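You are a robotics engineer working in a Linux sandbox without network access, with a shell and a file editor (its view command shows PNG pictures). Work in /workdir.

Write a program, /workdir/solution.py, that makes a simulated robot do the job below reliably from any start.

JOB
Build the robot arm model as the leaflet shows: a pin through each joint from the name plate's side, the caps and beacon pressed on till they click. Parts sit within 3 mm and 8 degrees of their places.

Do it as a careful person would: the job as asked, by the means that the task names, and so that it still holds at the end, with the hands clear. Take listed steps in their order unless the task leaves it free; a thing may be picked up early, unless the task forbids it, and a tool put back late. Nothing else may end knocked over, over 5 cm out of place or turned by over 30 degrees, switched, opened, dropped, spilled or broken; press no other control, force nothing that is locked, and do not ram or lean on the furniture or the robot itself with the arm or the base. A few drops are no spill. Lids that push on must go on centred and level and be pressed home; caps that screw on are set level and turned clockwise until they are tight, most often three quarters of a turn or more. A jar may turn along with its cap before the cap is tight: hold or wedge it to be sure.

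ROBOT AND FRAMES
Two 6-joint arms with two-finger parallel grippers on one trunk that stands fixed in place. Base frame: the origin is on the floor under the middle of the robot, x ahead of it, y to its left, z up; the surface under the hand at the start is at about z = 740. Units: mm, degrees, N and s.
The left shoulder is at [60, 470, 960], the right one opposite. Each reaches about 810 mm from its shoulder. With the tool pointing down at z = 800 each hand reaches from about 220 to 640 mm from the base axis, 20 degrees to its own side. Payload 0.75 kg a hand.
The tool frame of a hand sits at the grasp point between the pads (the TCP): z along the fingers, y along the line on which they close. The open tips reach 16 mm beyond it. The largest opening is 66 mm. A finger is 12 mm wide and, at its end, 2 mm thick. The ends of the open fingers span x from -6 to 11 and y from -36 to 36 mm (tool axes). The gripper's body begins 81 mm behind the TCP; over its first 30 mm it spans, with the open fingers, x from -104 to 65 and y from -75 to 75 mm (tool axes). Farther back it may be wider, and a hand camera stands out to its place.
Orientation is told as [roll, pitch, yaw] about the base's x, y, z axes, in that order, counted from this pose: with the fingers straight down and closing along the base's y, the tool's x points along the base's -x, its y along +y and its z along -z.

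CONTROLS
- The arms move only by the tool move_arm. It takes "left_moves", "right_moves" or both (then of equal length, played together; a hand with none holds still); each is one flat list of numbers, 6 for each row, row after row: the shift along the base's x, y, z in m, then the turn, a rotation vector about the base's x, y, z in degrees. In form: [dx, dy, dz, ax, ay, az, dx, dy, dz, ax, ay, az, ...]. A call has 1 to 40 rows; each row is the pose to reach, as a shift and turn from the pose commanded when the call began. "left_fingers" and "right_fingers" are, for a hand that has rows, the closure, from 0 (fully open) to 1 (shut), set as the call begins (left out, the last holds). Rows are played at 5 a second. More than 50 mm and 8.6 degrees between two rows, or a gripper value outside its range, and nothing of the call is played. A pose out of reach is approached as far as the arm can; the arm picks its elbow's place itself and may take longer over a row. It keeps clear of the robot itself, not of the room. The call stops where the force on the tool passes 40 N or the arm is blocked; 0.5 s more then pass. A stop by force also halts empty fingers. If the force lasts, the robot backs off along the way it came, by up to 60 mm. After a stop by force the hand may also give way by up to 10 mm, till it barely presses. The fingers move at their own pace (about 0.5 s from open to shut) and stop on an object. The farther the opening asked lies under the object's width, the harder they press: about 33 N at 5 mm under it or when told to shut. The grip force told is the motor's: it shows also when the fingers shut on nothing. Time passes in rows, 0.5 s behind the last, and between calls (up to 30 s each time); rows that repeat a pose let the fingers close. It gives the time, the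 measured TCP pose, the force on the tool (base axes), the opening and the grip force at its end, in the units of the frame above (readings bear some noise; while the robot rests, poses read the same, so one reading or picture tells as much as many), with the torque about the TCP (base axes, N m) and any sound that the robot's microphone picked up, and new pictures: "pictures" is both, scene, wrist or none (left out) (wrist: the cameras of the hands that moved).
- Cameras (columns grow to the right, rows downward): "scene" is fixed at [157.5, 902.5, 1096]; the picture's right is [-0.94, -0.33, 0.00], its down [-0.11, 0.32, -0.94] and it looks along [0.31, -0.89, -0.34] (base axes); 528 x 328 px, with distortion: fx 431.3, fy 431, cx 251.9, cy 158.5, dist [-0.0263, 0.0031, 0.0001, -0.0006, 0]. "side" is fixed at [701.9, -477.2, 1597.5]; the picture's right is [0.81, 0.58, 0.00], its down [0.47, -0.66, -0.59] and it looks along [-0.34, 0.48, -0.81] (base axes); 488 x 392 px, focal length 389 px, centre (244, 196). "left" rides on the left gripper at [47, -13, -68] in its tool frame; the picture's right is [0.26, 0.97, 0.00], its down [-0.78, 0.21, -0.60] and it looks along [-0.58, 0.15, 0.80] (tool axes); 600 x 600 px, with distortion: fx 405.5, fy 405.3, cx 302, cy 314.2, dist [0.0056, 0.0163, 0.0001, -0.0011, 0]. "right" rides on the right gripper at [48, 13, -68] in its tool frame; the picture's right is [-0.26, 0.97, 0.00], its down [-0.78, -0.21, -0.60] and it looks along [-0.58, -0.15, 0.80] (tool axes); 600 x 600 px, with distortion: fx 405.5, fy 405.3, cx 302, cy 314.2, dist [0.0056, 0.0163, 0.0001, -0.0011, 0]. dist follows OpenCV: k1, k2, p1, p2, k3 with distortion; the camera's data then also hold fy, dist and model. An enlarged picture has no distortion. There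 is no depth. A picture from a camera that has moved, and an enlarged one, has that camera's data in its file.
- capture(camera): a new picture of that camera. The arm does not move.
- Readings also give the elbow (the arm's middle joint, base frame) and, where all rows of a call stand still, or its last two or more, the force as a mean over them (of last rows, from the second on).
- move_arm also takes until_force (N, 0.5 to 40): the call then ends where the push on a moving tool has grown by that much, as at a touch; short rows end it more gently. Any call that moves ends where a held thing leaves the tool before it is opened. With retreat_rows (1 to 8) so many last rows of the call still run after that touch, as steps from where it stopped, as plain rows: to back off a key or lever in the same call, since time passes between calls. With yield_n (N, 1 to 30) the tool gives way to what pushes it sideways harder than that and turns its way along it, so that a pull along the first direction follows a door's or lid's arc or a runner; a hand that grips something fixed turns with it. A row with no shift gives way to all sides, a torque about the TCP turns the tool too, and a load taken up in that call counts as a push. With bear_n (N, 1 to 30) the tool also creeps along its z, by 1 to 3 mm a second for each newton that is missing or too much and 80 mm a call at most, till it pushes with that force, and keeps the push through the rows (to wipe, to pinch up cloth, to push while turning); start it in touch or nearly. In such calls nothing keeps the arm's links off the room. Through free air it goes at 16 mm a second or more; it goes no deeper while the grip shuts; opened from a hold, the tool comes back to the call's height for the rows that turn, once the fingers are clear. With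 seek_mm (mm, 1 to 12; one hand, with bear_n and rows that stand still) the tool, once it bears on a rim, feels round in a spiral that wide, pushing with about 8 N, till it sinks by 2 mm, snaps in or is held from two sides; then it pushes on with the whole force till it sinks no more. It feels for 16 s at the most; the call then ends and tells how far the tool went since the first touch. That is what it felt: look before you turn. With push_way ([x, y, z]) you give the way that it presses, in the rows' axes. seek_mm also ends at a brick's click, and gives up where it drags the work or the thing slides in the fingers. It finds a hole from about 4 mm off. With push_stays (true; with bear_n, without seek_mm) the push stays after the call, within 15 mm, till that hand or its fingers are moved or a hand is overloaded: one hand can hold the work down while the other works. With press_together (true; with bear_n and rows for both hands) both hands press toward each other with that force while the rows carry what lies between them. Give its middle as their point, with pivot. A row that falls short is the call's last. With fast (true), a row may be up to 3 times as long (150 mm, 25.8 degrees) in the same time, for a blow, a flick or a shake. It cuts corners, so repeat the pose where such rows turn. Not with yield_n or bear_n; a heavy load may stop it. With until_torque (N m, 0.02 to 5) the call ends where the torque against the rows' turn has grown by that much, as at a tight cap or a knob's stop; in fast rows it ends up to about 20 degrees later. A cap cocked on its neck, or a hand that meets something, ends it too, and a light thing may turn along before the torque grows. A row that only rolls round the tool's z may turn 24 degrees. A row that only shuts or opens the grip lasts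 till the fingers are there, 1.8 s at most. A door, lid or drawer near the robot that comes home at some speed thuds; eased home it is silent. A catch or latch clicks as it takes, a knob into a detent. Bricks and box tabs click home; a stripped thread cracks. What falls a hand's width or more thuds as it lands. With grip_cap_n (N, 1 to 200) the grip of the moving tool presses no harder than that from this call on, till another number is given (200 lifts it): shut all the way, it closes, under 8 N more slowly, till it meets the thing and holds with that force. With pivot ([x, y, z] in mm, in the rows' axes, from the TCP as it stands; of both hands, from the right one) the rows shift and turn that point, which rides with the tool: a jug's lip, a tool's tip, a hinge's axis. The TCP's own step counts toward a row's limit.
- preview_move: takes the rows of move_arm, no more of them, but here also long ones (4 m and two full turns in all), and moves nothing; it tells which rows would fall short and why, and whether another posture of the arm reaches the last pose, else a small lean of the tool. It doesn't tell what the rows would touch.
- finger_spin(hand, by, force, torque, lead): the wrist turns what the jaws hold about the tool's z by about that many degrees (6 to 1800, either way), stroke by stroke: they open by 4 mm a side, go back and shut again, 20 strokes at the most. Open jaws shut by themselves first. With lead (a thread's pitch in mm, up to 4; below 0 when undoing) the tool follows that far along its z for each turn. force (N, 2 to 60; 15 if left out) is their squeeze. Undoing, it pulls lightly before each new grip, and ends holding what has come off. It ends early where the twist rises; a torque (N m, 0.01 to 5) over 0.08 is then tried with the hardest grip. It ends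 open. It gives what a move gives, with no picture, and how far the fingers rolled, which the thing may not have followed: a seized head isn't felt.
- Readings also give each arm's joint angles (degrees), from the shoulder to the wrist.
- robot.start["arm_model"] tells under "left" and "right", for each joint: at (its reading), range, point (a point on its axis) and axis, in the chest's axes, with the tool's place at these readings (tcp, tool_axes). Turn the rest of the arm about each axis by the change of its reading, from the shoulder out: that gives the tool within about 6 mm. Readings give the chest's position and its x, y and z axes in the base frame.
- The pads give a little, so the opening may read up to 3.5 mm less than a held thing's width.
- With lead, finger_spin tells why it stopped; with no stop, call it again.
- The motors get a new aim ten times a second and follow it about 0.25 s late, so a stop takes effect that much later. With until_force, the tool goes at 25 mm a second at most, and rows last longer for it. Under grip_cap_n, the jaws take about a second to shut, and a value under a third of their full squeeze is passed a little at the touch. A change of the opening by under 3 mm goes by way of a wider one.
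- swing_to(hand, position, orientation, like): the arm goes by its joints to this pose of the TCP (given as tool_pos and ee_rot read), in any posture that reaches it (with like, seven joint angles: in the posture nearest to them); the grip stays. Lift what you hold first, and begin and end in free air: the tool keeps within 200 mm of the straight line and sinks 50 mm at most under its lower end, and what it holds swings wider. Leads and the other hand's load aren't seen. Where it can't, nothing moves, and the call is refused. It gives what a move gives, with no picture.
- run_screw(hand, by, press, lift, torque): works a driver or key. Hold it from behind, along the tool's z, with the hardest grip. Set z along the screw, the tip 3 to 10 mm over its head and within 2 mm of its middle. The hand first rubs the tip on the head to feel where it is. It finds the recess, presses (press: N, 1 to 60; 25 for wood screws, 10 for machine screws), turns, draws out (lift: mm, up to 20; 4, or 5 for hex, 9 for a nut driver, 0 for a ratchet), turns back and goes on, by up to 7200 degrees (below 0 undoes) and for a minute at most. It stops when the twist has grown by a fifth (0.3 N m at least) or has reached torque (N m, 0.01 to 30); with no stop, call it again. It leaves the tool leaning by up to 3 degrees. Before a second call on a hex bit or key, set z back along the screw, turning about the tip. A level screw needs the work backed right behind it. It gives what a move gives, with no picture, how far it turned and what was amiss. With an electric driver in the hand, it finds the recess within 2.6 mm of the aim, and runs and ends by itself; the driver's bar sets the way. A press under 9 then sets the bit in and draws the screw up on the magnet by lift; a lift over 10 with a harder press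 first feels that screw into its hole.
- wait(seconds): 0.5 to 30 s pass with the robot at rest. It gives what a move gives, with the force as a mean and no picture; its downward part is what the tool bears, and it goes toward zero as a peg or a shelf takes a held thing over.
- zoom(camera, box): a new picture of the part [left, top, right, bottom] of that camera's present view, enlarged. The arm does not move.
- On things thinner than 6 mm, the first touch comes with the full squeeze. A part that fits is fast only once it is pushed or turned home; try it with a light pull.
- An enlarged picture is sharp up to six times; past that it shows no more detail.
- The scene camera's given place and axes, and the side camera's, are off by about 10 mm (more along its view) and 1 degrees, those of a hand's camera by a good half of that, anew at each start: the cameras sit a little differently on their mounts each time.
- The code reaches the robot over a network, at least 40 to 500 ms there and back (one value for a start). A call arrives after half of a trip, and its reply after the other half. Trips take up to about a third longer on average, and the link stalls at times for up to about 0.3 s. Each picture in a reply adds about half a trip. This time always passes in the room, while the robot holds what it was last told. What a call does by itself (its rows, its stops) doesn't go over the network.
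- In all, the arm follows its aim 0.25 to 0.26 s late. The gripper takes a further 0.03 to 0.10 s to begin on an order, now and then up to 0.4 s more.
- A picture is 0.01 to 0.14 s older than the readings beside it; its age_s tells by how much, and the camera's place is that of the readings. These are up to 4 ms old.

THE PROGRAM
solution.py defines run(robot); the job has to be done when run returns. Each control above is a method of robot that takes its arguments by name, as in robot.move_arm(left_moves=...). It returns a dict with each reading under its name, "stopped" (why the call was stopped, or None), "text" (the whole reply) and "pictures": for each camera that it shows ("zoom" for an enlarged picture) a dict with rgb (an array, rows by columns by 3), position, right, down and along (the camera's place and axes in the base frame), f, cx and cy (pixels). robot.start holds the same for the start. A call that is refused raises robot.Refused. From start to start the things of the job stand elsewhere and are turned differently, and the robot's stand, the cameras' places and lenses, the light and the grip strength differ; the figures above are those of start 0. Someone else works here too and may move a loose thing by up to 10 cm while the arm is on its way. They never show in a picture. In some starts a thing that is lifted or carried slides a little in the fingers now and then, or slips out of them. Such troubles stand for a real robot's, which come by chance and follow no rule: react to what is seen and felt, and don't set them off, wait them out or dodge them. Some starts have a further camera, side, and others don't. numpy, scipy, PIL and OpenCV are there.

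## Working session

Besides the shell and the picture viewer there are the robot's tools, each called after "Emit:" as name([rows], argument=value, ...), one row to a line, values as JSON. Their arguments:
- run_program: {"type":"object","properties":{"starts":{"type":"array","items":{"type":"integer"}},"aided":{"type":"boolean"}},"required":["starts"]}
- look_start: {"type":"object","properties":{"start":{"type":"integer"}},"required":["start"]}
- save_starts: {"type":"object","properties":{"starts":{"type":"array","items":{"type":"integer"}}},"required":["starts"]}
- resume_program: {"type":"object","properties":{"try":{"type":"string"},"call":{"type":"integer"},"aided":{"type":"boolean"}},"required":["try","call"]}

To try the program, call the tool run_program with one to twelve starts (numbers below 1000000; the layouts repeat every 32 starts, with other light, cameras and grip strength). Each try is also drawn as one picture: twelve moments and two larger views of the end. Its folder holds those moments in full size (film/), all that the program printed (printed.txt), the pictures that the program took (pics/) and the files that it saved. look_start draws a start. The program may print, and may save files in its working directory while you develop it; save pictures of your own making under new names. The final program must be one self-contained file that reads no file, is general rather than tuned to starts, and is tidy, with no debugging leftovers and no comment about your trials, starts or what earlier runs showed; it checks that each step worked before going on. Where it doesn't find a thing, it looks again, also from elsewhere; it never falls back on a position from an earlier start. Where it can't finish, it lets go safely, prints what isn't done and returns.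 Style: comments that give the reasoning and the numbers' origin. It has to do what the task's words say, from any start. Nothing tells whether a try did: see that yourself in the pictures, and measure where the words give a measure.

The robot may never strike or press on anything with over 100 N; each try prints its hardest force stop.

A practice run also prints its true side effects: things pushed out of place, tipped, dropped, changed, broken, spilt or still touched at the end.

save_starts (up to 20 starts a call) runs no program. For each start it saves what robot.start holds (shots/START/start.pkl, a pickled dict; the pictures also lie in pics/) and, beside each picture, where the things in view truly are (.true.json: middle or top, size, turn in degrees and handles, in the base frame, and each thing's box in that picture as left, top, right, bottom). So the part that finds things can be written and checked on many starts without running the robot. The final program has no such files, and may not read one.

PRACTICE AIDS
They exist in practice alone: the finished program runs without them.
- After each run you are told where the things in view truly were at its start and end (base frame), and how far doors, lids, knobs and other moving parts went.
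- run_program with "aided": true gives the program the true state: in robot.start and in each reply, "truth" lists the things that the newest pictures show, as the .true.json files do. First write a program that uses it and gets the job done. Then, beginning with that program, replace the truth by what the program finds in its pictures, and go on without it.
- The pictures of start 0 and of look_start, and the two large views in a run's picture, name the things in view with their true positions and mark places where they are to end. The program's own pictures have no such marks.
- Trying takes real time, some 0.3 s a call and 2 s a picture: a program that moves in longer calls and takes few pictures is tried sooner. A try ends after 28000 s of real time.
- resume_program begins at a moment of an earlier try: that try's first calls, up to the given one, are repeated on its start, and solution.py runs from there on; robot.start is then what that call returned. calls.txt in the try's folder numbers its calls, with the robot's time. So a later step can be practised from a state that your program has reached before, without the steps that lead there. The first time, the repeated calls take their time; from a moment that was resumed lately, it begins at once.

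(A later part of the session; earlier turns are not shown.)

```bash
cd /workdir && cat src/b_parts.py && cat src/c_arm.py && cat dev/build.py
```

```text
from a_geom import *


# ----------------------------------------------------------------------------
# The kit.  All sizes are measured by fitting these shapes to enlarged pictures.
# Every part goes to its seat along its own -z.  In the base's frame x runs from
# the post to the cube's pocket, and the name plate's side is -y.
# ----------------------------------------------------------------------------

CHEEK = 13.4   # half the width of a fork, outside
HOLE = 4.5     # radius of the pin holes


def peg(x, y, z0, z1):
    return lathed([(4, z0), (4, z1 - 1.2), (2.8, z1)], (x, y))


def tongue(x, z0, z1):
    """The 22 x 14 mm end that goes into a fork, chamfered at z1."""
    return np.vstack([box(11, 7, (z0, z1 - math.copysign(2.5, z1 - z0))), box(9, 5, (z1, z1))]) + (x, 0, 0)


def through(x, z, half):
    return [((x, s * half, z), (0, s, 0), HOLE) for s in (-1, 1)]


def fork(z, way):
    """Solids and bores of a fork with its hole at height z, open upward (way 1) or downward (-1)."""
    back = z - 23 * way
    cheek = np.vstack([arc(17, 0, 180 * way, (0, z)), [(-17, back), (17, back)]])
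    solids = [plate(cheek, 7.4 * s, CHEEK * s) for s in (-1, 1)] + [box(11.4, 7.4, (back, z - 18 * way))]
    solids += [box((11.4 * s, 17 * s), 7.4, (back, z + 2 * way)) for s in (-1, 1)]
    return solids, through(0, z, CHEEK)


def pocket(centre, inner, zs, lead, wall=2.9):
    """Like a fence, with a lead-in at the top."""
    (a, b), at, (z0, z1) = inner, np.r_[centre, 0], zs
    cut = ((0, z0), (0, z1 - lead), (lead, z1), (wall, z1), (wall, z0))
    return [at + [(x, s * (b + u), z) for x in (-a - wall, a + wall) for u, z in cut] for s in (-1, 1)] + \
           [at + [(s * (a + u), y, z) for y in (-b - lead, b + lead) for u, z in cut] for s in (-1, 1)]


def base_shape():
    return Shape([slab(rounded((-61.8, 132.2), (-58, 42), 14), 0, 14), lathed([(24, 14), (24, 22.5), (22.5, 24)]),
                  np.vstack([box(10, 10, (24, 38)), box(8, 8, (40, 40))]), peg(-42, -40, 14, 23)]
                 + pocket((109.4, 0), (11.5, 11.5), (14, 20), 1.5) + pocket((62.2, -46.1), (30.6, 3), (14, 22), 1.2), spacing=2.5)


def ring_shape():
    inner, outer = arc(24.6, 0, 360), arc(29, 0, 360)
    return Shape([slab(np.vstack([inner[i:i + 2], outer[i:i + 2]]), 0, 10) for i in range(36)], spacing=2.5)


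def shoulder_shape():
    solids, bores = fork(40, 1)
    return Shape(solids + [lathed([(27, 0), (27, 17)]), slab(rounded((-55, -15), (-13, 13), 4), 0, 17), peg(-41, 0, 17, 29)], bores)


def upper_arm_shape():
    end = np.vstack([tongue(10, -37.6, -64), plate([(-1, -34)], -7, 7)])
    beam = plate([(21, -37.6), (-1, -34), (-21, 37.6), (1, 34)], -7, 7)
    return Shape([end, end * (-1, 1, -1), beam], through(10, -46, 7) + through(-10, 46, 7))


def forearm_shape():
    solids, bores = fork(0, -1)
    solids += [box((-50, -17), 10, (6.2, 15)), peg(-37.1, 0, 15, 27), tongue(88.1, -8, 14),
               plate([(17, 0), (17, 22), (68.2, -8), (64, -28)], -7, 7),
               plate([(68.2, -8), (64, -28), (93.1, -28), (99.1, -22), (99.1, -8)], -7, 7)]
    return Shape(solids, bores + through(88.1, -4, 7))


def head_shape():
    solids, bores = fork(0, -1)
    solids += [box((17, 63), (7.4 * s, CHEEK * s), (3.2, 13.9)) for s in (-1, 1)]
    solids += [box(xs, 7.4, (3.2, 13.9)) for xs in ((17, 25.5), (34.5, 47.5), (56.5, 63))]
    return Shape(solids, bores)


def finger_tray_shape():
    across = pose(rot(Z, 90))
    solids = [slab(rounded((-93.7, 50.5), (-26, 211), 6), 0, 6)] + fence((-63.7, 175), (7.4, 11.4), 3.3, (6, 27))
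    solids += [apply(across, tongue(0, 6, top)) + (x, y, 0) for x, y, top in ((-63.7, 72.6, 48), (21, 145, 60))]
    return Shape(solids + fence((-26.5, 0), (8.6, 5.7), 1.8, (6, 28)) + fence((26.5, 0), (8.6, 5.7), 1.8, (6, 28)), spacing=4)


def pin_tray_shape():
    return Shape([slab(rounded((-35.5, 84.5), (-132, 84), 6), 0, 6)] + fence((24.5, -102), (30.6, 3), 3, (6, 14)), spacing=4)


def leaflet_shape():
    """An A3 sheet leaning back by 30 degrees, with its stand behind it."""
    return Shape([plate([(0, 0), (148, 257), (175, 0)], -210, 210)], spacing=10)


class Thing:
    """A thing on the table, and what is known of where it is."""

    def __init__(self, name, shape, colours, rests=(np.eye(3),), twins=(Z, 1), holds=(), com=None):
        self.name, self.shape, self.colours = name, shape, colours
        self.rests = rests   # how it can lie on the table, but for its heading
        axis, count = twins
        self.twins = np.array([pose(rot(axis, 360 * k / count)) for k in range(count)])   # turns that leave it the same
        self.round = count > 4
        self.holds = holds   # (point between the pads, line on which they close, width there)
        self.pose, self.doubt = None, None   # doubt: covariance of its middle's shift and of its turn
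        self.holder, self.in_hand = None, None
        self.mate, self.seat, self.depth, self.fitted = None, None, 0.0, False

    def goes_on(self, mate, seat, depth):
        """Its seat in the mate's frame, and how far short of the seat the two can first touch."""
        self.mate, self.seat, self.depth = mate, seat, depth
        return self

    @property
    def middle(self):
        return apply(self.pose, self.shape.middle)

    @property
    def goal(self):
        return self.mate.pose @ self.seat

    def put(self, where, mm, degrees):
        self.pose, self.doubt = where, doubt(mm, degrees)

    def twin_near(self, where, like):
        """Of the poses that are the same as `where` for this thing, the one turned most like `like`."""
        if self.round:
            return pose(turn_onto(like[:3, 2], where[:3, 2]) @ like[:3, :3], where[:3, 3])
        return min(where @ self.twins, key=lambda T: gap(T, like)[1])


def doubt(mm, degrees):
    return np.diag(np.r_[np.broadcast_to(mm, 3), np.broadcast_to(degrees, 3)].astype(float) ** 2)


class Kit:
    """All things of the job, and the seats that the leaflet gives them."""

    def __init__(self):
        def drum(name, shape, colours, height, width, rests=(np.eye(3),)):
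            return Thing(name, shape, colours, rests, (Z, 24), [((0, 0, height), Y, width)])

        flat, flipped, sides = np.eye(3), rot(X, 180), (rot(X, 90), rot(X, -90))
        self.base = Thing("base", base_shape(), ("slate",), holds=[((0, 0, 32), X, 20), ((0, 0, 32), Y, 20)])
        self.finger_tray = Thing("finger tray", finger_tray_shape(), ("grey",))
        self.pin_tray = Thing("pin tray", pin_tray_shape(), ("grey",))
        self.leaflet = Thing("leaflet", leaflet_shape(), ("paper",))

        self.ring = drum("ring", ring_shape(), ("mint",), 6.5, 58).goes_on(self.base, shift(z=14), 10)
        self.cube = Thing("cube", Shape([box(10.9, 10.9, (0.1, 21.9))], spacing=1), ("yellow",), twins=(Z, 4),
                          holds=[((0, 0, 14), Y, 22)]).goes_on(self.base, shift(109.4, 0, 14), 6)
        self.shoulder = Thing("shoulder", shoulder_shape(), ("green",),
                              holds=[((0, 0, 31), Y, 2 * CHEEK), ((0, 0, 33), X, 34)]
                              + [((0, 0, 10), rot(Z, a) @ Y, 54) for a in (-40, -20, 20, 40)]).goes_on(self.base, shift(z=24), 16)
        self.motor = drum("motor", Shape([lathed([(12, 0), (12, 27.5), (10.5, 29)])], spacing=1), ("black", "steel"), 16, 24)
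        self.motor.goes_on(self.shoulder, shift(-41, 0, 17), 12)
        beam = rot(Y, -15.6)
        self.upper_arm = Thing("upper arm", upper_arm_shape(), ("cream",), sides, (Y, 2),
                               [((-10, 0, 49), X, 22), ((-10, 0, 55), Y, 14), ((-8.5, 0, 31), Y, 14), ((0, 0, 0), Y, 14)]
                               + [(beam @ (0, 0, z), beam @ X, 20.2) for z in (0, 22)])
        self.upper_arm.goes_on(self.shoulder, shift(-10, 0, 86), 35)
        self.forearm = Thing("forearm", forearm_shape(), ("green",), (rot(Y, -10),) + sides,
                             holds=[((0, 0, 11), Y, 2 * CHEEK), ((32, 0, 2), Y, 14), ((38, 0, -1.4), rot(Y, 30.6) @ Z, 19),
                                    ((-26, 0, 10.6), Z, 8.8), ((88.1, 0, 3), X, 22)])
        self.forearm.goes_on(self.upper_arm, shift(-10, 0, 46), 35)
        bore = [((0, 0, 14), Z, 4.6), ((0, 0, 0), -Z, 4.6)]
        self.weight = drum("counterweight", Shape([lathed([(10, 0), (10, 14)])], bore, 1), ("steel",), 8.5, 20)
        self.weight.goes_on(self.forearm, shift(-37.1, 0, 15), 12)
        self.head = Thing("gripper head", head_shape(), ("cream",), (rot(Y, 18), flipped) + sides,
                          holds=[((0, 0, 11), Y, 2 * CHEEK), ((41, 0, 8.5), Y, 2 * CHEEK), ((41, 0, 8.5), Z, 10.7)])
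        self.head.goes_on(self.forearm, shift(88.1, 0, -4), 35)
        finger = Shape([box(5.9, 11.9, (0, 9.9)), np.vstack([box(4, 7, (0, -39)), box(2, 4, (-47, -47))])], spacing=1)
        self.fingers = [Thing(name, finger, ("orange",), (rot(Y, 87),), (Z, 2), [((0, 0, 5), Y, 24), ((0, 0, 5), X, 12)])
                        .goes_on(self.head, shift(x, 0, 13.9), 47) for name, x in (("inner finger", 30), ("outer finger", 52))]
        self.beacon = drum("beacon", Shape([lathed([(10, 0), (10, 20), (8.5, 24.1), (4.9, 27)])], spacing=1), ("red", "black"), 13, 20)
        self.beacon.goes_on(self.base, shift(-42, -40, 14), 9)
        self.name_plate = Thing("name plate", Shape([box(30, 2.5, (0, 30))]), ("green",), sides[:1], (Z, 2),
                                [((0, 0, 22), Y, 5)]).goes_on(self.base, shift(62.2, -46.1, 14), 8)

        pin = Shape([lathed([(10.4, 8), (11, 7.4), (11, 0.6), (10.4, 0)]), lathed([(4, 0), (4, -27), (3, -28)]),
                     lathed([(3, -28), (3, -33.5), (2, -35)])], spacing=1)
        cap = Shape([lathed([(11, 0), (11, 10), (10, 11)])], [((0, 0, 0), -Z, 3.6)], 1)
        self.pins, self.caps = [], []
        for joint, outer, z in (("shoulder", self.shoulder, 40), ("elbow", self.forearm, 0), ("wrist", self.head, 0)):
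            self.pins.append(drum(joint + " pin", pin, ("black",), 4, 22, (rot(X, 77),)))
            self.pins[-1].goes_on(outer, pose(rot(X, 90), (0, -CHEEK, z)), 35)
            self.caps.append(drum(joint + " cap", cap, ("blue",), 6, 22, (flat, flipped, sides[0])))
            self.caps[-1].goes_on(self.pins[-1], pose(flipped, (0, 0, -28)), 7)

        self.things = [self.base, self.finger_tray, self.pin_tray, self.leaflet, self.ring, self.cube, self.shoulder, self.motor,
                       self.upper_arm, self.forearm, self.weight, self.head, self.beacon, self.name_plate,
                       *self.fingers, *self.pins, *self.caps]
        # Where the trays keep their parts.
        self.cradles = {self.name_plate: (self.pin_tray, shift(24.5, -102, 6))}
        for k in range(3):
            self.cradles[self.pins[k]] = (self.pin_tray, pose(rot(Y, -90), (-13.5, 48 - 48 * k, 17)))
            self.cradles[self.caps[k]] = (self.pin_tray, pose(rot(Y, 90), (51.3, 48 - 48 * k, 17)))
        for k in range(2):
            self.cradles[self.fingers[k]] = (self.finger_tray, pose(rot(Z, 90), (53 * k - 26.5, 0, 53)))
from b_parts import *


# ----------------------------------------------------------------------------
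# The arms.  Link lengths and ranges are those of robot.start["arm_model"].
# ----------------------------------------------------------------------------

UPPER_LINK, FORE_LINK, HAND_LINK = np.array([59.5, 0, 300]), 300.0, 199.7
OPEN = 66.0
# Ranges in use: inside the joints' own, and clear of the stretched elbow (11.2) and the straight wrist (0).
LOWEST, HIGHEST = np.array([-100, -60, 21, -168, 9, -169]), np.array([100, 68.5, 160, 168, 120, 169])
# A finger in tool axes, y counted from its pad outward; fitted to the hand cameras' pictures of it.
FINGER = np.array([(8.81, -0.12, 17.67), (8.81, 1.55, 17.67), (-1.12, -0.12, 16.74), (-1.12, 1.55, 16.74),
                   (20.3, 6.41, -42.52), (20.3, 29.48, -42.52), (-24.24, 6.41, -46.7), (-24.24, 29.48, -46.7)])
FINGER_SHAPES = [Shape([FINGER * (1, s, 1)], spacing=1) for s in (1, -1)]


class Trouble(Exception):
    """A step did not go as meant."""


def spins(axis, degrees):
    """Rotation matrices about y (axis 1) or z (axis 2) for an array of angles."""
    a = np.radians(degrees)
    i, j = (2, 0) if axis == 1 else (0, 1)
    R = np.zeros(np.shape(a) + (3, 3))
    R[..., axis, axis], R[..., i, i], R[..., j, j], R[..., j, i], R[..., i, j] = 1, np.cos(a), np.cos(a), np.sin(a), -np.sin(a)
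    return R


def nudged(T, step, about):
    """T turned about a point by step[3:] (degrees) and shifted by step[:3]."""
    return moved(turned_about(T, rot(step[3:], norm(step[3:])), about), step[:3])


def step_between(A, B, point):
    """The step for `nudged` that takes pose A to pose B, about a point given in their own frame."""
    return np.r_[apply(B, point) - apply(A, point), rotvec(B[:3, :3] @ A[:3, :3].T)]


def squared_up(R):
    U, _, V = np.linalg.svd(R)
    return U @ V


class Arm:
    """One arm: its geometry, where it truly is, and what its friction is doing."""

    def __init__(self, name):
        self.name = name
        self.side = s = 1 if name == "left" else -1
        self.signs = np.array([-s, 1, 1, -s, 1, -s])
        self.shoulder = np.array([60, 470 * s, 960])
        # The camera's place on the hand by design; each start's own is found from the fingers in its picture.
        self.design_mount = pose(squared_up(np.c_[[.256 * s, .967, 0], [-.776, .205 * s, -.597], [-.577, .152 * s, .802]]),
                                 (47.3, -12.5 * s, -68))
        self.mount = self.design_mount
        self.offsets = np.zeros(6)   # true joint angles less their readings
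        self.white = None            # the table's colour in this hand's camera
        self.reading, self.width, self.force = None, OPEN, np.zeros(3)
        self.aim = None              # the joint angles commanded, None when unknown
        self.way = np.zeros(6)       # per joint, -1 to 1: on which side of its friction the command stands
        self.trim = np.zeros((2, 6))
        self.held = None

    def frames(self, q):
        """Elbow, wrist and tool pose for (arrays of) joint angles."""
        q = np.asarray(q, float)
        upper = spins(2, q[..., 0]) @ spins(1, q[..., 1])
        fore = upper @ spins(1, q[..., 2])
        elbow = self.shoulder + upper @ UPPER_LINK
        wrist = elbow + fore[..., 2] * FORE_LINK
        T = np.zeros(q.shape[:-1] + (4, 4))
        T[..., :3, :3] = fore @ spins(2, q[..., 3]) @ spins(1, q[..., 4]) @ spins(2, q[..., 5])
        T[..., :3, 3], T[..., 3, 3] = wrist + T[..., :3, 2] * HAND_LINK, 1
        return elbow, wrist, T

    def tool_at(self, q):
        return self.frames(q)[2]

    def joints_for(self, T):
        """True joint angles for (arrays of) tool poses, and how awkward each is (inf: out of reach)."""
        w = T[..., :3, 3] - T[..., :3, 2] * HAND_LINK - self.shoulder
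        link, crank = norm(UPPER_LINK), math.atan2(UPPER_LINK[0], UPPER_LINK[2])
        cos = np.clip((norm(w) ** 2 - link ** 2 - FORE_LINK ** 2) / (2 * link * FORE_LINK), -1, 1)
        bend = np.arccos(cos)
        lean = np.arctan2(norm(w[..., :2]), w[..., 2]) - np.arctan2(FORE_LINK * np.sin(bend), link + FORE_LINK * cos)
        waist = np.arctan2(w[..., 1], w[..., 0])
        M = np.swapaxes(spins(2, np.degrees(waist)) @ spins(1, np.degrees(lean + bend)), -1, -2) @ T[..., :3, :3]
        q = np.degrees(np.stack([waist, lean - crank, bend + crank, np.arctan2(M[..., 1, 2], M[..., 0, 2]),
                                 np.arccos(np.clip(M[..., 2, 2], -1, 1)), np.arctan2(M[..., 2, 1], -M[..., 2, 0])], -1))
        room = np.minimum(q - self.offsets - LOWEST, HIGHEST - q + self.offsets)
        awkward = (np.clip(1 - room / (10, 8, 25, 60, 22, 15), 0, 1) ** 2).sum(-1) * 4
        return q, np.where(room.min(-1) > 0, awkward, np.inf)

    def jacobian(self, point):
        """Steps (mm, degrees) of the tool about one of its points, for a degree of each joint."""
        return np.array([step_between(self.tool, T, point) for T in self.tool_at(self.q + 0.01 * np.eye(6))]).T / 0.01

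    @property
    def q(self):
        return self.reading + self.offsets

    @property
    def tool(self):
        return self.tool_at(self.q)

    def read(self, reply):
        self.width, self.force = reply[self.name + "_width"], np.array(reply[self.name + "_contact_force"])
        self.reading = np.delete(reply[self.name + "_joint angles"], 2) * self.signs
        # The angles are told to 0.1 degree, up to 1 mm at the tool: the pose reading gives the finer digits.
        R = Rotation.from_euler("xyz", reply[self.name + "_ee_rot"], degrees=True).as_matrix() * (-1, 1, -1)
        miss = step_between(self.tool_at(self.reading), pose(R, reply[self.name + "_tool_pos"]), np.zeros(3))
        J = self.jacobian(np.zeros(3))
        self.reading = self.reading + np.linalg.solve(J.T @ J + np.eye(6), J.T @ miss)
        if self.held:
            self.held.pose = self.tool @ self.held.in_hand

    def lead(self, q, way):
        """By how much the command has to stand ahead of the joints to move them in the given ways.

        Friction is a dead band in each joint.  The shoulder's grows with the wrist's reach and is by far the
        widest: some 20 mm at the tool.  The figures are means from free moves; `trim` follows this robot's own.
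        """
        reach = norm((self.frames(q)[1] - self.shoulder)[:2])
        forward = (0.09, -0.001 * reach, 0.15, 0.05, 0.12, 0.15) + self.trim[0]
        backward = (-0.09, -0.0053 * reach, -0.7, -0.12, -0.12, -0.15) + self.trim[1]
        return (forward * (1 + way) + backward * (1 - way)) / 2

    def learn_friction(self):
        miss = np.clip(self.aim - self.reading - self.lead(self.q, self.way), -0.6, 0.6)
        self.trim = np.clip(self.trim + 0.7 * miss * [self.way == 1, self.way == -1], -1.2, 1.2)

    def commands(self, path):
        """Commands that make the joints follow a path.  A joint turns back only where that is worth it."""
        rows, turned_at = [], self.q
        for q in path:
            travel = q - turned_at
            going = (travel * self.way > 0) | (np.abs(travel) > (0.05, 0.15, 0.2, 0.1, 0.1, 0.1))
            self.way, turned_at = np.where(going, np.sign(travel), self.way), np.where(going, q, turned_at)
            rows.append(turned_at - self.offsets + self.lead(q, self.way))
        return rows

    def fine_commands(self, goal, point, along, slack, lean):
        """Commands for a step of a few mm that brings a point of the tool exactly onto the goal's line.

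        Turning a big joint back across its dead band costs more accuracy than it gains, so such a joint is
        left standing where the wrist can make up for it within `slack` mm along the line and `lean` degrees.
        """
        weights = np.diag(np.r_[np.full(3, 1 / 0.12), np.full(3, 1 / lean)])
        weights[:3, :3] += np.outer(along, along) * (1 / slack - 1 / 0.12)
        A, b = weights @ self.jacobian(point), weights @ step_between(self.tool, goal, point)
        choices = []
        for free in itertools.product((0, 1), repeat=3):
            used = A * (free + (1, 1, 1))
            change = np.linalg.solve(used.T @ used + 0.05 * np.eye(6), used.T @ b)
            choices.append((norm(A @ change - b) ** 2 + (change * self.way < 0) @ (0.6, 5, 1.5, 0, 0, 0), change))
        change = min(choices, key=lambda c: c[0])[1]
        # A joint left standing has its command drawn into the dead band, which also ends its creeping.
        self.way = np.where(np.abs(change) > 0.02, np.sign(change), np.sign(self.way) * (0.5, 0.7, 0.5, 1, 1, 1))
        last = self.reading + change + self.lead(self.q + change, self.way)
        # The robot ignores a new aim within 1 mm of the old.  A detour inside the shoulder's dead band gets round that.
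        count = int(np.ceil(gap(self.tool, goal)[0] / 3)) + 1
        rows = [last - change * (1 - k / count) for k in range(1, count + 1)]
        rows[-2] = rows[-2] - (0, 0.3 * np.sign(self.way[1]), 0, 0, 0, 0)
        return rows + [last]


class Rig:
    """The link to the robot."""

    def __init__(self, robot):
        self.robot = robot
        self.left, self.right = self.arms = Arm("left"), Arm("right")
        self.clicks = 0
        self.note(robot.start)

    def other(self, arm):
        return self.right if arm is self.left else self.left

    def note(self, reply):
        for arm in self.arms:
            arm.read(reply)
        self.clicks += reply["text"].lower().count("click")
        return reply

    def regain_aim(self, arm):
        """Rows count from the commanded pose, which is unknown at the start and after a stop; a swing sets it."""
        arm.way = np.zeros(6)
        aim = arm.reading + arm.lead(arm.q, arm.way)
        T = arm.tool_at(aim)
        angles = Rotation.from_matrix(T[:3, :3] * (-1, 1, -1)).as_euler("xyz", degrees=True)
        try:
            self.note(self.robot.swing_to(hand=arm.name, position=T[:3, 3].tolist(), orientation=angles.tolist(),
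                                          like=np.insert(aim * arm.signs, 2, 0).tolist()))
        except self.robot.Refused:
            pass   # the aim is near enough for `trim` to take up the rest
        arm.aim = aim

    def send(self, arm, commands, width=None, free=True):
        """Play joint commands; `width` is the opening to take as they begin, `free` that nothing is touched."""
        aims = [arm.aim]
        for command in commands:
            mm, degrees = gap(arm.tool_at(aims[-1]), arm.tool_at(command))
            aims += list(np.linspace(aims[-1], command, int(max(mm / 48, degrees / 8.3)) + 2)[1:])
        for first in range(1, len(aims), 40):
            start = arm.tool_at(arm.aim)
            rows = [step_between(start, T, np.zeros(3)) / (1000, 1000, 1000, 1, 1, 1) for T in arm.tool_at(aims[first:first + 40])]
            order = {arm.name + "_moves": np.ravel(rows).tolist()}
            if width is not None:
                order[arm.name + "_fingers"] = float(np.clip(1 - width / OPEN, 0, 1))
            reply = self.note(self.robot.move_arm(**order))
            arm.aim = aims[first:first + 40][-1]
            if reply["stopped"] or "commanded pose is now" in reply["text"]:
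                self.regain_aim(arm)
                raise Trouble(f"the {arm.name} arm was stopped: {reply['stopped'] or 'out of reach'}")
        if free:
            arm.learn_friction()

    def follow(self, arm, path, width=None, free=True):
        commands = arm.commands(path)
        self.send(arm, commands + commands[-1:], width, free)

    def line(self, arm, goal, pace=8.0, width=None, free=True):
        """Straight to a pose at about `pace` mm a row, easing off at the end."""
        start = arm.tool
        mm, degrees = gap(start, goal)
        shares = np.sin(np.linspace(0, math.pi / 2, int(max(mm / pace, degrees / 4) * 1.3) + 3)[1:])
        path, _ = arm.joints_for(np.array([between(start, goal, s) for s in shares]))
        reading = path - arm.offsets
        if np.abs(np.diff([arm.q, *path], axis=0)).max() > 25 or np.any((reading < LOWEST - 5) | (reading > HIGHEST + (5, 1.4, 5, 5, 5, 5))):
            raise Trouble(f"the {arm.name} arm cannot go straight there")
        self.follow(arm, path, width, free)

    def settle(self, arm, goal, point, along, within=0.45, slack=1.0, lean=0.5, tries=5):
        """Fine steps, until a point of the tool lies on the goal's line; returns how far off it still is."""
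        for attempt in range(tries + 1):
            miss = step_between(arm.tool, goal, point)
            aside = norm(np.cross(miss[:3], along))
            if attempt == tries or (aside < within + 0.06 * attempt and abs(miss[:3] @ along) < 1.5 * slack
                                    and norm(miss[3:]) < 2.5 * lean):
                return aside
            self.send(arm, arm.fine_commands(goal, point, along, slack, lean))

    def grip(self, arm, width):
        """Open or shut the fingers with the arm standing still."""
        arm.way = arm.way * np.where(np.abs(arm.way) == 1, (1, 0.7, 0.7, 1, 1, 1), 1)
        self.send(arm, [arm.reading + arm.lead(arm.q, arm.way)] * 4, width, free=False)
"""usage: build.py [extra.py ...]  -> concatenates src/*.py (+ extras) into solution.py"""
import glob,re,sys,os
os.chdir('/workdir')
out=''
for f in sorted(glob.glob('src/*.py'))+sys.argv[1:]:
    s=open(f).read();s=re.sub(r'^from [a-z]_\w+ import \*\n','',s,flags=re.M);out+=('\n\n' if out else '')+s.strip('\n')+'\n'
open('solution.py','w').write(out);compile(out,'solution.py','exec');print(len(out.split('\n')),'lines')
```

```bash
cd /workdir; cat dev/basic.py; cat dev/fit0.py; cat dev/f3.py; cat dev/f6.py; cat dev/x1.py
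```

```text
import numpy as np, math, pickle, json, time
from scipy.spatial.transform import Rotation as Rot
R0 = np.diag([-1., 1., -1.])
def rpy2R(rpy): return Rot.from_euler('xyz', rpy, degrees=True).as_matrix() @ R0
def R2rpy(R): return Rot.from_matrix(R @ R0.T).as_euler('xyz', degrees=True)
class Bot:
    def __init__(s, robot):
        s.r = robot; s.last = robot.start
        s.cmd = {h: s.pose(h) for h in ('left', 'right')}
    def pose(s, h):
        return np.array(s.last[h + '_tool_pos'], float), rpy2R(s.last[h + '_ee_rot'])
    def go(s, h, p=None, R=None, step=45., fingers=None, hold=0, **kw):
        p0, Ra = s.cmd[h]
        p = p0 if p is None else np.array(p, float); R = Ra if R is None else R
        rv = Rot.from_matrix(R @ Ra.T).as_rotvec(degrees=True)
        n = max(1, int(np.ceil(max(np.linalg.norm(p - p0) / step, np.linalg.norm(rv) / 8.))))
        rows = [np.r_[(p - p0) / 1000 * (i + 1) / n, rv * (i + 1) / n] for i in range(n)]
        rows += [rows[-1]] * hold
        a = {h + '_moves': [float(v) for r in rows for v in r]}
        if fingers is not None: a[h + '_fingers'] = fingers
        s.last = s.r.move_arm(**a, **kw)
        s.cmd[h] = (p, R)
        return s.last
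SH = {'left': np.array([60., 470., 960.]), 'right': np.array([60., -470., 960.])}
SG = {'left': -1., 'right': 1.}
LIM = np.array([[-175, 175], [-104, 70], [14, 178], [-175, 175], [-105, 126], [-175, 175.]])
def Rz(a): return Rot.from_euler('z', a, degrees=True).as_matrix()
def Ry(a): return Rot.from_euler('y', a, degrees=True).as_matrix()
def Rx(a): return Rot.from_euler('x', a, degrees=True).as_matrix()
def fk(h, q):
    s = SG[h]; A = Rz(s * q[0]); B = A @ Ry(q[1]); C = B @ Ry(q[2])
    R = C @ Rz(s * q[3]) @ Ry(q[4]) @ Rz(s * q[5])
    return SH[h] + B @ [59.5, 0, 300] + C @ [0, 0, 300] + R @ [0, 0, 199.7], R
def ik(h, p, R):
    s = SG[h]; w = p - R[:, 2] * 199.7 - SH[h]
    a = math.degrees(math.atan2(w[1], w[0])); r = math.hypot(w[0], w[1]); L1 = math.hypot(59.5, 300); d = math.hypot(r, w[2]); o = math.degrees(math.atan2(59.5, 300))
    c = (d * d - L1 * L1 - 9e4) / (600 * L1)
    if abs(c) > 1: return None
    e = math.acos(c); q2 = math.degrees(math.atan2(r, w[2]) - math.atan2(300 * math.sin(e), L1 + 300 * c)) - o; q3 = math.degrees(e) + o
    M = (Rz(a) @ Ry(q2 + q3)).T @ R
    q4, q5, q6 = Rot.from_matrix(M).as_euler('ZYZ', degrees=True)
    q = np.array([s * a, q2, q3, s * q4, q5, s * q6])
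    return q if np.all(q > LIM[:, 0]) and np.all(q < LIM[:, 1]) else None
CAMP = {'left': np.array([47., -13, -68]), 'right': np.array([48., 13, -68])}
CAMA = {'left': np.array([-.577, .152, .802]), 'right': np.array([-.577, -.152, .802])}
LOG = []
def log(r, tag=''):
    LOG.append({k: v for k, v in r.items() if k != 'pictures'} | {'tag': tag, 'pictures': r.get('pictures')})
def save(): pickle.dump(LOG, open('log.pkl', 'wb'))
def joints(r, h): q = r[h + '_joint angles']; return np.array(q[:2] + q[3:])
def jgo(b, h, p, R, **kw):
    """move along a joint-space line"""
    q1 = ik(h, np.array(p, float), R); p0, Ra = b.cmd[h]; q0 = ik(h, p0, Ra)
    for n in range(1, 200):
        P = [fk(h, q0 + (q1 - q0) * i / n) for i in range(n + 1)]
        if all(np.linalg.norm(P[i][0] - P[i + 1][0]) < 40 and np.degrees(Rot.from_matrix(P[i][1] @ P[i + 1][1].T).magnitude()) < 8 for i in range(n)): break
    P = P[1:] + [P[-1]] * 2
    while P:
        part, P = P[:40], P[40:]; p0, Ra = b.cmd[h]
        rows = [float(v) for pp, RR in part for v in np.r_[(pp - p0) / 1000, Rot.from_matrix(RR @ Ra.T).as_rotvec(degrees=True)]]
        b.last = b.r.move_arm(**{h + '_moves': rows}, **(kw if not P else {})); b.cmd[h] = part[-1]
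    return b.last
def view(b, h, target, dist, az, el, tag='', minz=840):
    """camera looks at target from azimuth az (direction of view), el degrees below level"""
    d = np.array([math.cos(math.radians(az)) * math.cos(math.radians(el)), math.sin(math.radians(az)) * math.cos(math.radians(el)), -math.sin(math.radians(el))])
    base = Rot.align_vectors([d], [CAMA[h] / np.linalg.norm(CAMA[h])])[0].as_matrix(); best = None
    for roll in range(0, 360, 10):
        R = Rot.from_rotvec(d * math.radians(roll)).as_matrix() @ base
        p = np.array(target) - d * dist - R @ CAMP[h]
        q = ik(h, p, R)
        low = min([(p + R @ np.array(c))[2] for c in [(0, 36, 16), (0, -36, 16)] + [(x, y, -81) for x in (-30, 65) for y in (-75, 75)]])
        if q is None or low < minz or abs(q[3]) > 100 or q[4] < 15 or q[4] > 120: continue
        c = R[2, 2]
        if best is None or c < best[0]: best = (c, p, R)
    if best is None: return None
    p0, Ra = b.cmd[h]
    up = np.array([0, 0, 50.])
    if ik(h, p0 + up, Ra) is not None: b.go(h, p0 + up)
    if ik(h, best[1] + up, best[2]) is not None: jgo(b, h, best[1] + up, best[2])
    r = jgo(b, h, best[1], best[2], pictures='wrist'); log(r, tag)
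    if r['stopped']: print(r['stopped'])
    return r
def jac(h,q):
    p,R=fk(h,q);J=np.zeros((6,6))
    for j in range(6):
        p2,R2=fk(h,q+np.eye(6)[j]*.01);J[:3,j]=(p2-p)/1000/np.radians(.01);J[3:,j]=Rot.from_matrix(R2@R.T).as_rotvec()/np.radians(.01)
    return J
def qgo(b,h,qs,**kw):
    p0,Ra=b.cmd[h];P=[fk(h,q) for q in qs]
    rows=[float(v) for pp,RR in P for v in np.r_[(pp-p0)/1000,Rot.from_matrix(RR@Ra.T).as_rotvec(degrees=True)]]
    b.last=r=b.r.move_arm(**{h+'_moves':rows},**kw);b.cmd[h]=P[-1];r['cmd']=P[-1];r['qc']=np.array(qs[-1]);return r
def sync(b,h,p,R):
    q=ik(h,np.array(p,float),R);b.last=r=b.r.swing_to(hand=h,position=[float(v) for v in p],orientation=[float(v) for v in R2rpy(R)],like=[float(v) for v in np.insert(q,2,0)]);b.cmd[h]=(np.array(p,float),R);r['cmd']=b.cmd[h];r['qc']=q;return r
import sys,pickle; sys.path.insert(0,'/workdir/dev')
from shapes_fit import *
from scipy.spatial import cKDTree
np.set_printoptions(precision=2,suppress=True,linewidth=200)
class Pic:
    def __init__(s,d):
        s.rgb=d['rgb'];s.f=d['f'];s.fy=d.get('fy',s.f);s.c=np.array([d['cx'],d['cy']])-.5;s.dist=d.get('dist')
        U,_,V=np.linalg.svd(np.c_[d['right'],d['down'],d['along']]);s.T=pose(U@V,d['position'])
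        s.img=cv2.GaussianBlur(s.rgb.astype(np.float32),(0,0),0.7)
        s.dark=cv2.dilate(cv2.morphologyEx((s.rgb.max(2)<32).astype(np.uint8),cv2.MORPH_OPEN,np.ones((15,15))),np.ones((11,11)))
    def proj(s,P):
        x=P[:,:2]/P[:,2:]
        if s.dist is not None:
            k1,k2,p1,p2,k3=s.dist;r=(x**2).sum(1);a,b=x.T
            x=x*(1+k1*r+k2*r*r)[:,None]+np.c_[2*p1*a*b+p2*(r+2*a*a),p1*(r+2*b*b)+2*p2*a*b]
        return x*[s.f,s.fy]+s.c
def sample(img,uv): return cv2.remap(img,uv[...,0].astype(np.float32),uv[...,1].astype(np.float32),cv2.INTER_LINEAR,borderMode=cv2.BORDER_REPLICATE)
def geom(pic,sh,T,idx):
    P=apply(T,sh.edge[idx]);uv=pic.proj(P);t=unit(pic.proj(P+.1*sh.edge_way[idx]@T[:3,:3].T)-uv)
    return P,uv,np.c_[-t[:,1],t[:,0]]
def measure(pic,sh,T,L,usedark=True):
    idx,ol=sh.visible_edges(inv(T)[:3,3]);P,uv,n=geom(pic,sh,T,idx)
    ok=np.all((uv>3)&(uv<np.array(pic.rgb.shape[1::-1])-4),1)
    if usedark: ok&=sample(pic.dark,uv[None])[0]==0
    idx,uv,n,ol=idx[ok],uv[ok],n[ok],ol[ok]
    k=np.arange(-L-1,L+1.01,.5);t=np.c_[n[:,1],-n[:,0]]
    pr=sum(sample(pic.img,uv[:,None]+n[:,None]*k[None,:,None]+o*t[:,None]) for o in (-1.5,0,1.5))/3
    g=norm(pr[:,2:]-pr[:,:-2]);k=k[1:-1]
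    pk=(g[:,1:-1]>=g[:,:-2])&(g[:,1:-1]>g[:,2:])&(g[:,1:-1]>3)
    sc=np.where(pk,np.sqrt(g[:,1:-1])*np.exp(-.5*(k[1:-1]/(L*.8))**2),0);j=sc.argmax(1)+1;r=np.arange(len(j));ok=sc.max(1)>0
    a,b,c=g[r,j-1],g[r,j],g[r,j+1];off=k[j]+.25*(a-c)/np.minimum(a-2*b+c,-1e-6)
    return idx[ok],(uv+n*off[:,None])[ok],np.minimum(b/15,1)[ok]
def jac(pic,P,n,c):
    g=pic.f*np.c_[n,-(n*P[:,:2]).sum(1)/P[:,2]]/P[:,2:]
    return np.c_[g,np.cross(P-c,g)]
def step(T,d,c): return moved(turned_about(T,cv2.Rodrigues(d[3:])[0],c),d[:3])
def search(pic,sh,T,R):
    idx,ol=sh.visible_edges(inv(T)[:3,3]);idx=idx[ol];idx=idx[::max(1,len(idx)//250)];P,uv,n=geom(pic,sh,T,idx)
    sg=max(2,R/30);im=cv2.GaussianBlur(pic.img,(0,0),sg);gx=cv2.Sobel(im,-1,1,0)*(1-pic.dark[...,None]);gy=cv2.Sobel(im,-1,0,1)*(1-pic.dark[...,None])
    gx[[0,-1]]=0;gx[:,[0,-1]]=0;gy[[0,-1]]=0;gy[:,[0,-1]]=0
    o=np.array(list(itertools.product(np.arange(-R,R+1,sg),repeat=2)));q=uv[None]+o[:,None]
    s=np.sqrt(norm(sample(gx,q)*n[None,:,:1]+sample(gy,q)*n[None,:,1:]))-np.sqrt(norm(sample(gx,q)*n[None,:,1:]-sample(gy,q)*n[None,:,:1]));b=o[s.sum(1).argmax()]
    c=apply(T,sh.middle);return turned_about(T,turn_onto(c,c/c[2]+np.r_[b/pic.f,0]),np.zeros(3))
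def fit(pic,sh,T,Ls=(20,14,10,6,4,3),usedark=True):
    for L in Ls:
        idx,m,w0=measure(pic,sh,T,L,usedark)
        for it in range(4):
            P,uv,n=geom(pic,sh,T,idx);r=((m-uv)*n).sum(1);c=apply(T,sh.middle);J=jac(pic,P,n,c);w=w0/(1+(r/(L/4))**2)
            T=step(T,np.linalg.solve(J.T@(J*w[:,None])+np.diag([1,1,1,3000,3000,3000])*L,J.T@(w*r)),c)
    return T
def overlay(pic,sh,T,im=None,col=(255,0,255)):
    im=pic.rgb.copy() if im is None else im;idx,ol=sh.visible_edges(inv(T)[:3,3]);P,uv,n=geom(pic,sh,T,idx)
    for u,v in np.round(uv).astype(int):
        if 0<=u<im.shape[1] and 0<=v<im.shape[0]: im[v:v+2,u:u+2]=col
    return im
def sheet(ims,out,cols=3,size=None):
    if size: ims=[cv2.resize(i,(size,size),interpolation=cv2.INTER_AREA) for i in ims]
    ims=ims+[ims[0]*0]*(-len(ims)%cols);cv2.imwrite(out,np.vstack([np.hstack(ims[i:i+cols]) for i in range(0,len(ims),cols)])[...,::-1])
def dims(make,P,pics,Ts,Ls=(20,20,14,14,10,10,6,6,4,4,3,3),fixed=(),usedark=True):
    P=NS(P);keys=[k for k in P if k not in fixed];K=len(keys);Ts=list(Ts)
    feat=lambda s,i:np.c_[s.edge[i],3*(s.face1[i]+s.face2[i]),3*np.abs(s.edge_way[i])]
    for L in Ls:
        sh=make(P);alts=[make(NS(P,**{k:P[k]+.02})) for k in keys];trees=[cKDTree(feat(a,slice(None))) for a in alts]
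        N=K+6*len(pics);rows=[]
        for v,(pic,T) in enumerate(zip(pics,Ts)):
            idx,m,w0=measure(pic,sh,T,L,usedark);Pc,uv,n=geom(pic,sh,T,idx);r=((m-uv)*n).sum(1);J=np.zeros((len(r),N));J[:,K+6*v:K+6*v+6]=jac(pic,Pc,n,apply(T,sh.middle))
            for j,(a,t) in enumerate(zip(alts,trees)):
                _,uv2,n2=geom(pic,a,T,t.query(feat(sh,idx))[1]);n2*=np.sign((n*n2).sum(1))[:,None];d=((uv2-uv)*n2).sum(1)/.02;J[:,j]=np.where(np.abs(d)<3*pic.f/Pc[:,2],d,0)
            rows.append((J,r,w0))
        J,r,w0=[np.concatenate(x) for x in zip(*rows)];d=np.zeros(N)
        for it in range(6):
            w=w0/(1+((r-J@d)/(L/(2+it*.6)))**2);H=J.T@(J*w[:,None])+np.diag([4*L]*K+[.1,.1,.1,300,300,300]*len(pics));d=np.linalg.solve(H,J.T@(w*r))
        for j,k in enumerate(keys): P[k]+=d[j]
        Ts=[step(T,d[K+6*v:K+6*v+6],apply(T,sh.middle)) for v,T in enumerate(Ts)]
    print('med|r|',np.median(np.abs(r)).round(2),', '.join(f'{k}={P[k]:.2f}' for k in keys))
    return P,Ts
def load(run,tag,cam='zoom'):
    return [Pic(e['pictures'][cam]) for e in pickle.load(open(f'/workdir/runs/{run}/log.pkl','rb')) if e['tag']==tag and e['pictures'] and cam in e['pictures']]
def place(sh,centre,R): return pose(R,np.array(centre)-R@sh.middle)
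def job(make,P,sets,out,**kw):
    sh=make(P);pics=[];Ts=[]
    for ps,centre,R in sets:
        for p in ps:
            T=inv(p.T)@place(sh,centre,R);T=search(p,sh,T,p.f*.13);pics.append(p);Ts.append(fit(p,sh,T,(25,20,14,10),kw.get('usedark',True)))
    P,Ts=dims(make,P,pics,Ts,**kw);sh=make(P)
    sheet([overlay(p,sh,T) for p,T in zip(pics,Ts)],out,3 if len(pics)<7 else 4,None if len(pics)<7 else 480)
    return P,pics,Ts
from fit0 import *
import fit0
from scipy.optimize import least_squares
def nominal(h):
    s=1 if h=='left' else -1
    U,_,V=np.linalg.svd(np.c_[[.256*s,.967,0],[-.776,.205*s,-.597],[-.577,.152*s,.802]]);return pose(U@V,[47.3,-12.5*s,-68])
pics=load('007_start0','fingers','left');ws=[66.1,50.1,33.1,22,13.1,0]
def tri(obs,C):
    A=np.zeros((3,3));b=np.zeros(3)
    for w,s,uv in obs:
        d=unit(C[:3,:3]@np.r_[(np.array(uv)-pics[0].c)/pics[0].f,1])*[1,s,1];o=C[:3,3]*[1,s,1]-[0,w/2,0];M=np.eye(3)-np.outer(d,d);A+=M;b+=M@o
    return np.linalg.solve(A,b)
C=nominal('left')
print(tri([(66.1,-1,(174,210)),(33.1,-1,(250,230))],C),tri([(66.1,1,(457,279)),(33.1,1,(390,264))],C))
print(tri([(66.1,-1,(172,251)),(33.1,-1,(244,266))],C),tri([(66.1,1,(438,315)),(33.1,1,(375,298))],C))
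print(tri([(66.1,-1,(139,265)),(33.1,-1,(226,297))],C),tri([(66.1,1,(472,348)),(33.1,1,(401,332))],C))
def finger(P): return np.array([(P.xa,P.y0,16),(P.xa,P.y0+P.t0,16),(P.xb,P.y0,16),(P.xb,P.y0+P.t0,16),(P.xr,P.y1,-45),(P.xr,P.y2,-45),(P.xl,P.y1,-45),(P.xl,P.y2,-45)])
def jaws(P,w): f=finger(P)+[0,w/2,0]; return Shape([f,f*[1,-1,1]],spacing=1)
P=NS(xa=5,xb=-5,y0=0,t0=1.5,xr=28,xl=-25,y1=0,y2=19)
T=inv(C);p=pics[0];p.dark*=0;T=search(p,jaws(P,66.1),T,30)
def clip(sh,T):
    k=(apply(T,sh.edge)[:,2]>15)&(sh.edge[:,2]>-38)
    for a in ('edge','edge_way','face1','face2','hollow','sharp'): setattr(sh,a,getattr(sh,a)[k])
    return sh
keys=['xb','t0','xr','xl','y1','y2','y0']
for L in (30,30,25,20,20,14,14,10,6,4,3,2):
    ms=[]
    for p,w in list(zip(pics,ws))[:5]:
        sh=clip(jaws(P,w),T);
        if L>6: sh.sharp[:]=False
        idx,m,w0=measure(p,sh,T,L,False);V=sh.corners;e=sh.edge[idx];d=sh.edge_way[idx]
        dist=norm(np.cross(V[None]-e[:,None],d[:,None]));ab=np.argsort(dist,1)[:,:2];sa=norm(e-V[ab[:,0]])/norm(V[ab[:,1]]-V[ab[:,0]]);ms.append((p,w,ab,sa,m,w0))
    def res(x):
        Q=NS(P,**{k:P[k]+v for k,v in zip(keys,x[6:])});T2=step(T,x[:6],np.zeros(3));r=[x[6:]*.3]
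        for p,w,ab,sa,m,w0 in ms:
            f=finger(Q)+[0,w/2,0];V=apply(T2,np.vstack([f,f*[1,-1,1]]));a,b=V[ab[:,0]],V[ab[:,1]];e=a+(b-a)*sa[:,None];uv=p.proj(e);t=unit(p.proj(e+.1*unit(b-a))-uv);r.append(w0*((m-uv)[:,0]*t[:,1]-(m-uv)[:,1]*t[:,0]))
        return np.concatenate(r)
    s=least_squares(res,np.zeros(6+len(keys)),loss='cauchy',f_scale=L/4,x_scale=[1,1,1,.01,.01,.01]+[1]*len(keys));P=NS(P,**{k:P[k]+v for k,v in zip(keys,s.x[6:])});T=step(T,s.x[:6],np.zeros(3))
print(np.median(np.abs(s.fun)),{k:round(float(v),2) for k,v in P.items()},inv(T)[:3,3],rotvec(inv(T)@inv(C)))
ims=[overlay(p,clip(jaws(P,w),T),T) for p,w in list(zip(pics,ws))[::2]]
out={}
for h in ('left','right'):
  L=[]
  for st in range(32):
    d=pickle.load(open(f'../shots/{st}/start.pkl','rb'));p=Pic(d['pictures'][h]);p.dark*=0;p.img=np.minimum(p.img,55)*3;T0=inv(nominal(h));sh=clip(jaws(P,d[h+'_width']),T0);sh.sharp[:]=False
    T=fit(p,sh,search(p,sh,T0,45),(30,20,20,14,14,10,10,6,6),False);p.img=Pic(d['pictures'][h]).img;T=fit(p,sh,T,(4,3,3,2,2,2),False);L.append(np.r_[inv(T)[:3,3]-nominal(h)[:3,3],rotvec(inv(T)@inv(nominal(h)))])
  L=np.array(L);print(h,np.median(L,0),L.std(0),L.min(0),L.max(0))
sheet(ims,'/workdir/pics/l1.png',3,450)
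from fit0 import *
import basic
BASE2=NS(BASE,x0=-61.8,kx=109.4,kz=20,sx=62.2,sy=-46.1,sa=30.6,sl=1.2,kw=2.9,sw=2.9)
sh=base(BASE2)
def nominal(h):
    s=1 if h=='left' else -1
    U,_,V=np.linalg.svd(np.c_[[.256*s,.967,0],[-.776,.205*s,-.597],[-.577,.152*s,.802]]);return pose(U@V,[47.3,-12.5*s,-68])
FING=np.array([(8.81,-.12,17.67),(8.81,1.55,17.67),(-1.12,-.12,16.74),(-1.12,1.55,16.74),(20.3,6.41,-42.52),(20.3,29.48,-42.52),(-24.24,6.41,-46.7),(-24.24,29.48,-46.7)])
if __name__=='__main__':
  out={}
  for run in ('008_start0','008_start2'):
    L=pickle.load(open(f'../runs/{run}/log.pkl','rb'));t=L[0]['truth'][0];W=place(sh,t['centre'],rot(Z,t['yaw']))
    for h in ('left','right'):
        E=[e for e in L if e['tag']==h];dark=cv2.dilate((np.median([e['pictures'][h]['rgb'].max(2) for e in E],0)<45).astype(np.uint8),np.ones((9,9)));rows=[]
        for e in E:
            p=Pic(e['pictures'][h]);p.dark=dark;best=None
            for dz in (-12,0,12):
                T=inv(moved(p.T,[0,0,dz]))@W;T=fit(p,sh,search(p,sh,T,55),(14,10,8,6,4,3,2,2))
                idx,m,w=measure(p,sh,T,2);P,uv,n=geom(p,sh,T,idx);r=((m-uv)*n).sum(1);sc=(w*(np.abs(r)<.6)).sum()
                if best is None or sc>best[0]: best=(sc,T,np.mean(np.abs(r)<.6))
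            C=W@inv(best[1]);rows.append(dict(q=basic.joints(e,h),C=C,Cr=p.T,ok=best[2],F=e[h+'_contact_force'],M=e[h+'_torque'],cmd=e['cmd'],tool=pose(basic.rpy2R(e[h+'_ee_rot']),e[h+'_tool_pos'])))
        out[run,h]=rows;print(run,h,np.array([r['ok'] for r in rows]))
        print(np.array([np.r_[r['C'][:3,3]-r['Cr'][:3,3],rotvec(r['C']@inv(r['Cr']))] for r in rows[::2]]).round(1).T)
  pickle.dump(out,open('/tmp/cal.pkl','wb'))
import pickle
def run(robot):
    rig=Rig(robot);rng=np.random.default_rng(0);L=[]
    for a in rig.arms: rig.regain_aim(a)
    D=np.diag([-1.,1,-1])
    for a in rig.arms: rig.line(a,pose(D,(330,330*a.side,1020)),30)
    a=rig.left;T=pose(rot(Z,-30)@rot(Y,-10)@D,(440,120,870));rig.line(a,T,25);q0=a.joints_for(T)[0]
    note=rig.note
    def n2(r): rig.last=r;return note(r)
    rig.note=n2
    def go(tag,qs):
        rig.send(a,qs,free=False);r=rig.last;L.append((tag,np.array(qs),a.reading.copy(),r.get('left_mean force',r['left_contact_force']),r['left_torque']))
    ik=lambda p:a.joints_for(moved(T,p))[0]
    for k in range(14):
        s=rng.uniform(-1.5,1.5,3)*(k>4);go('desc',[ik(s+[0,0,z]) for z in (40,40,40,30,22,16,12,8,4,0,0,0)])
    B=np.array([.7,3,-1.6,1,1,1])
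    for k in range(14):
        q=ik(rng.uniform(-1.5,1.5,3)*(k>4));go('loop',[q-B,q-B,q-B,q-B*.3,q,q,q])
    for k in range(10):
        q=ik(rng.uniform(-1.5,1.5,3));go('loopbig',[q-B,q-B,q-B,q,q,q])
    B=np.array([.5,.5,0,.8,.8,.8]);q0=a.reading-[0,1.2,.3,0,0,0]
    for k in range(16):
        q=q0+rng.uniform(-1,1,6)*[.15,0,0,.3,.3,0]*(k>4);go('wrist',[q-B,q-B,q,q,q])
    B=np.array([0,1,0,0,0,0])
    for k in range(16):
        q=q0+rng.uniform(-1,1,6)*[0,0,0,.3,.3,0]*(k>5);go('shd',[q-B,q,q,q])
    pickle.dump(L,open('log.pkl','wb'))
```

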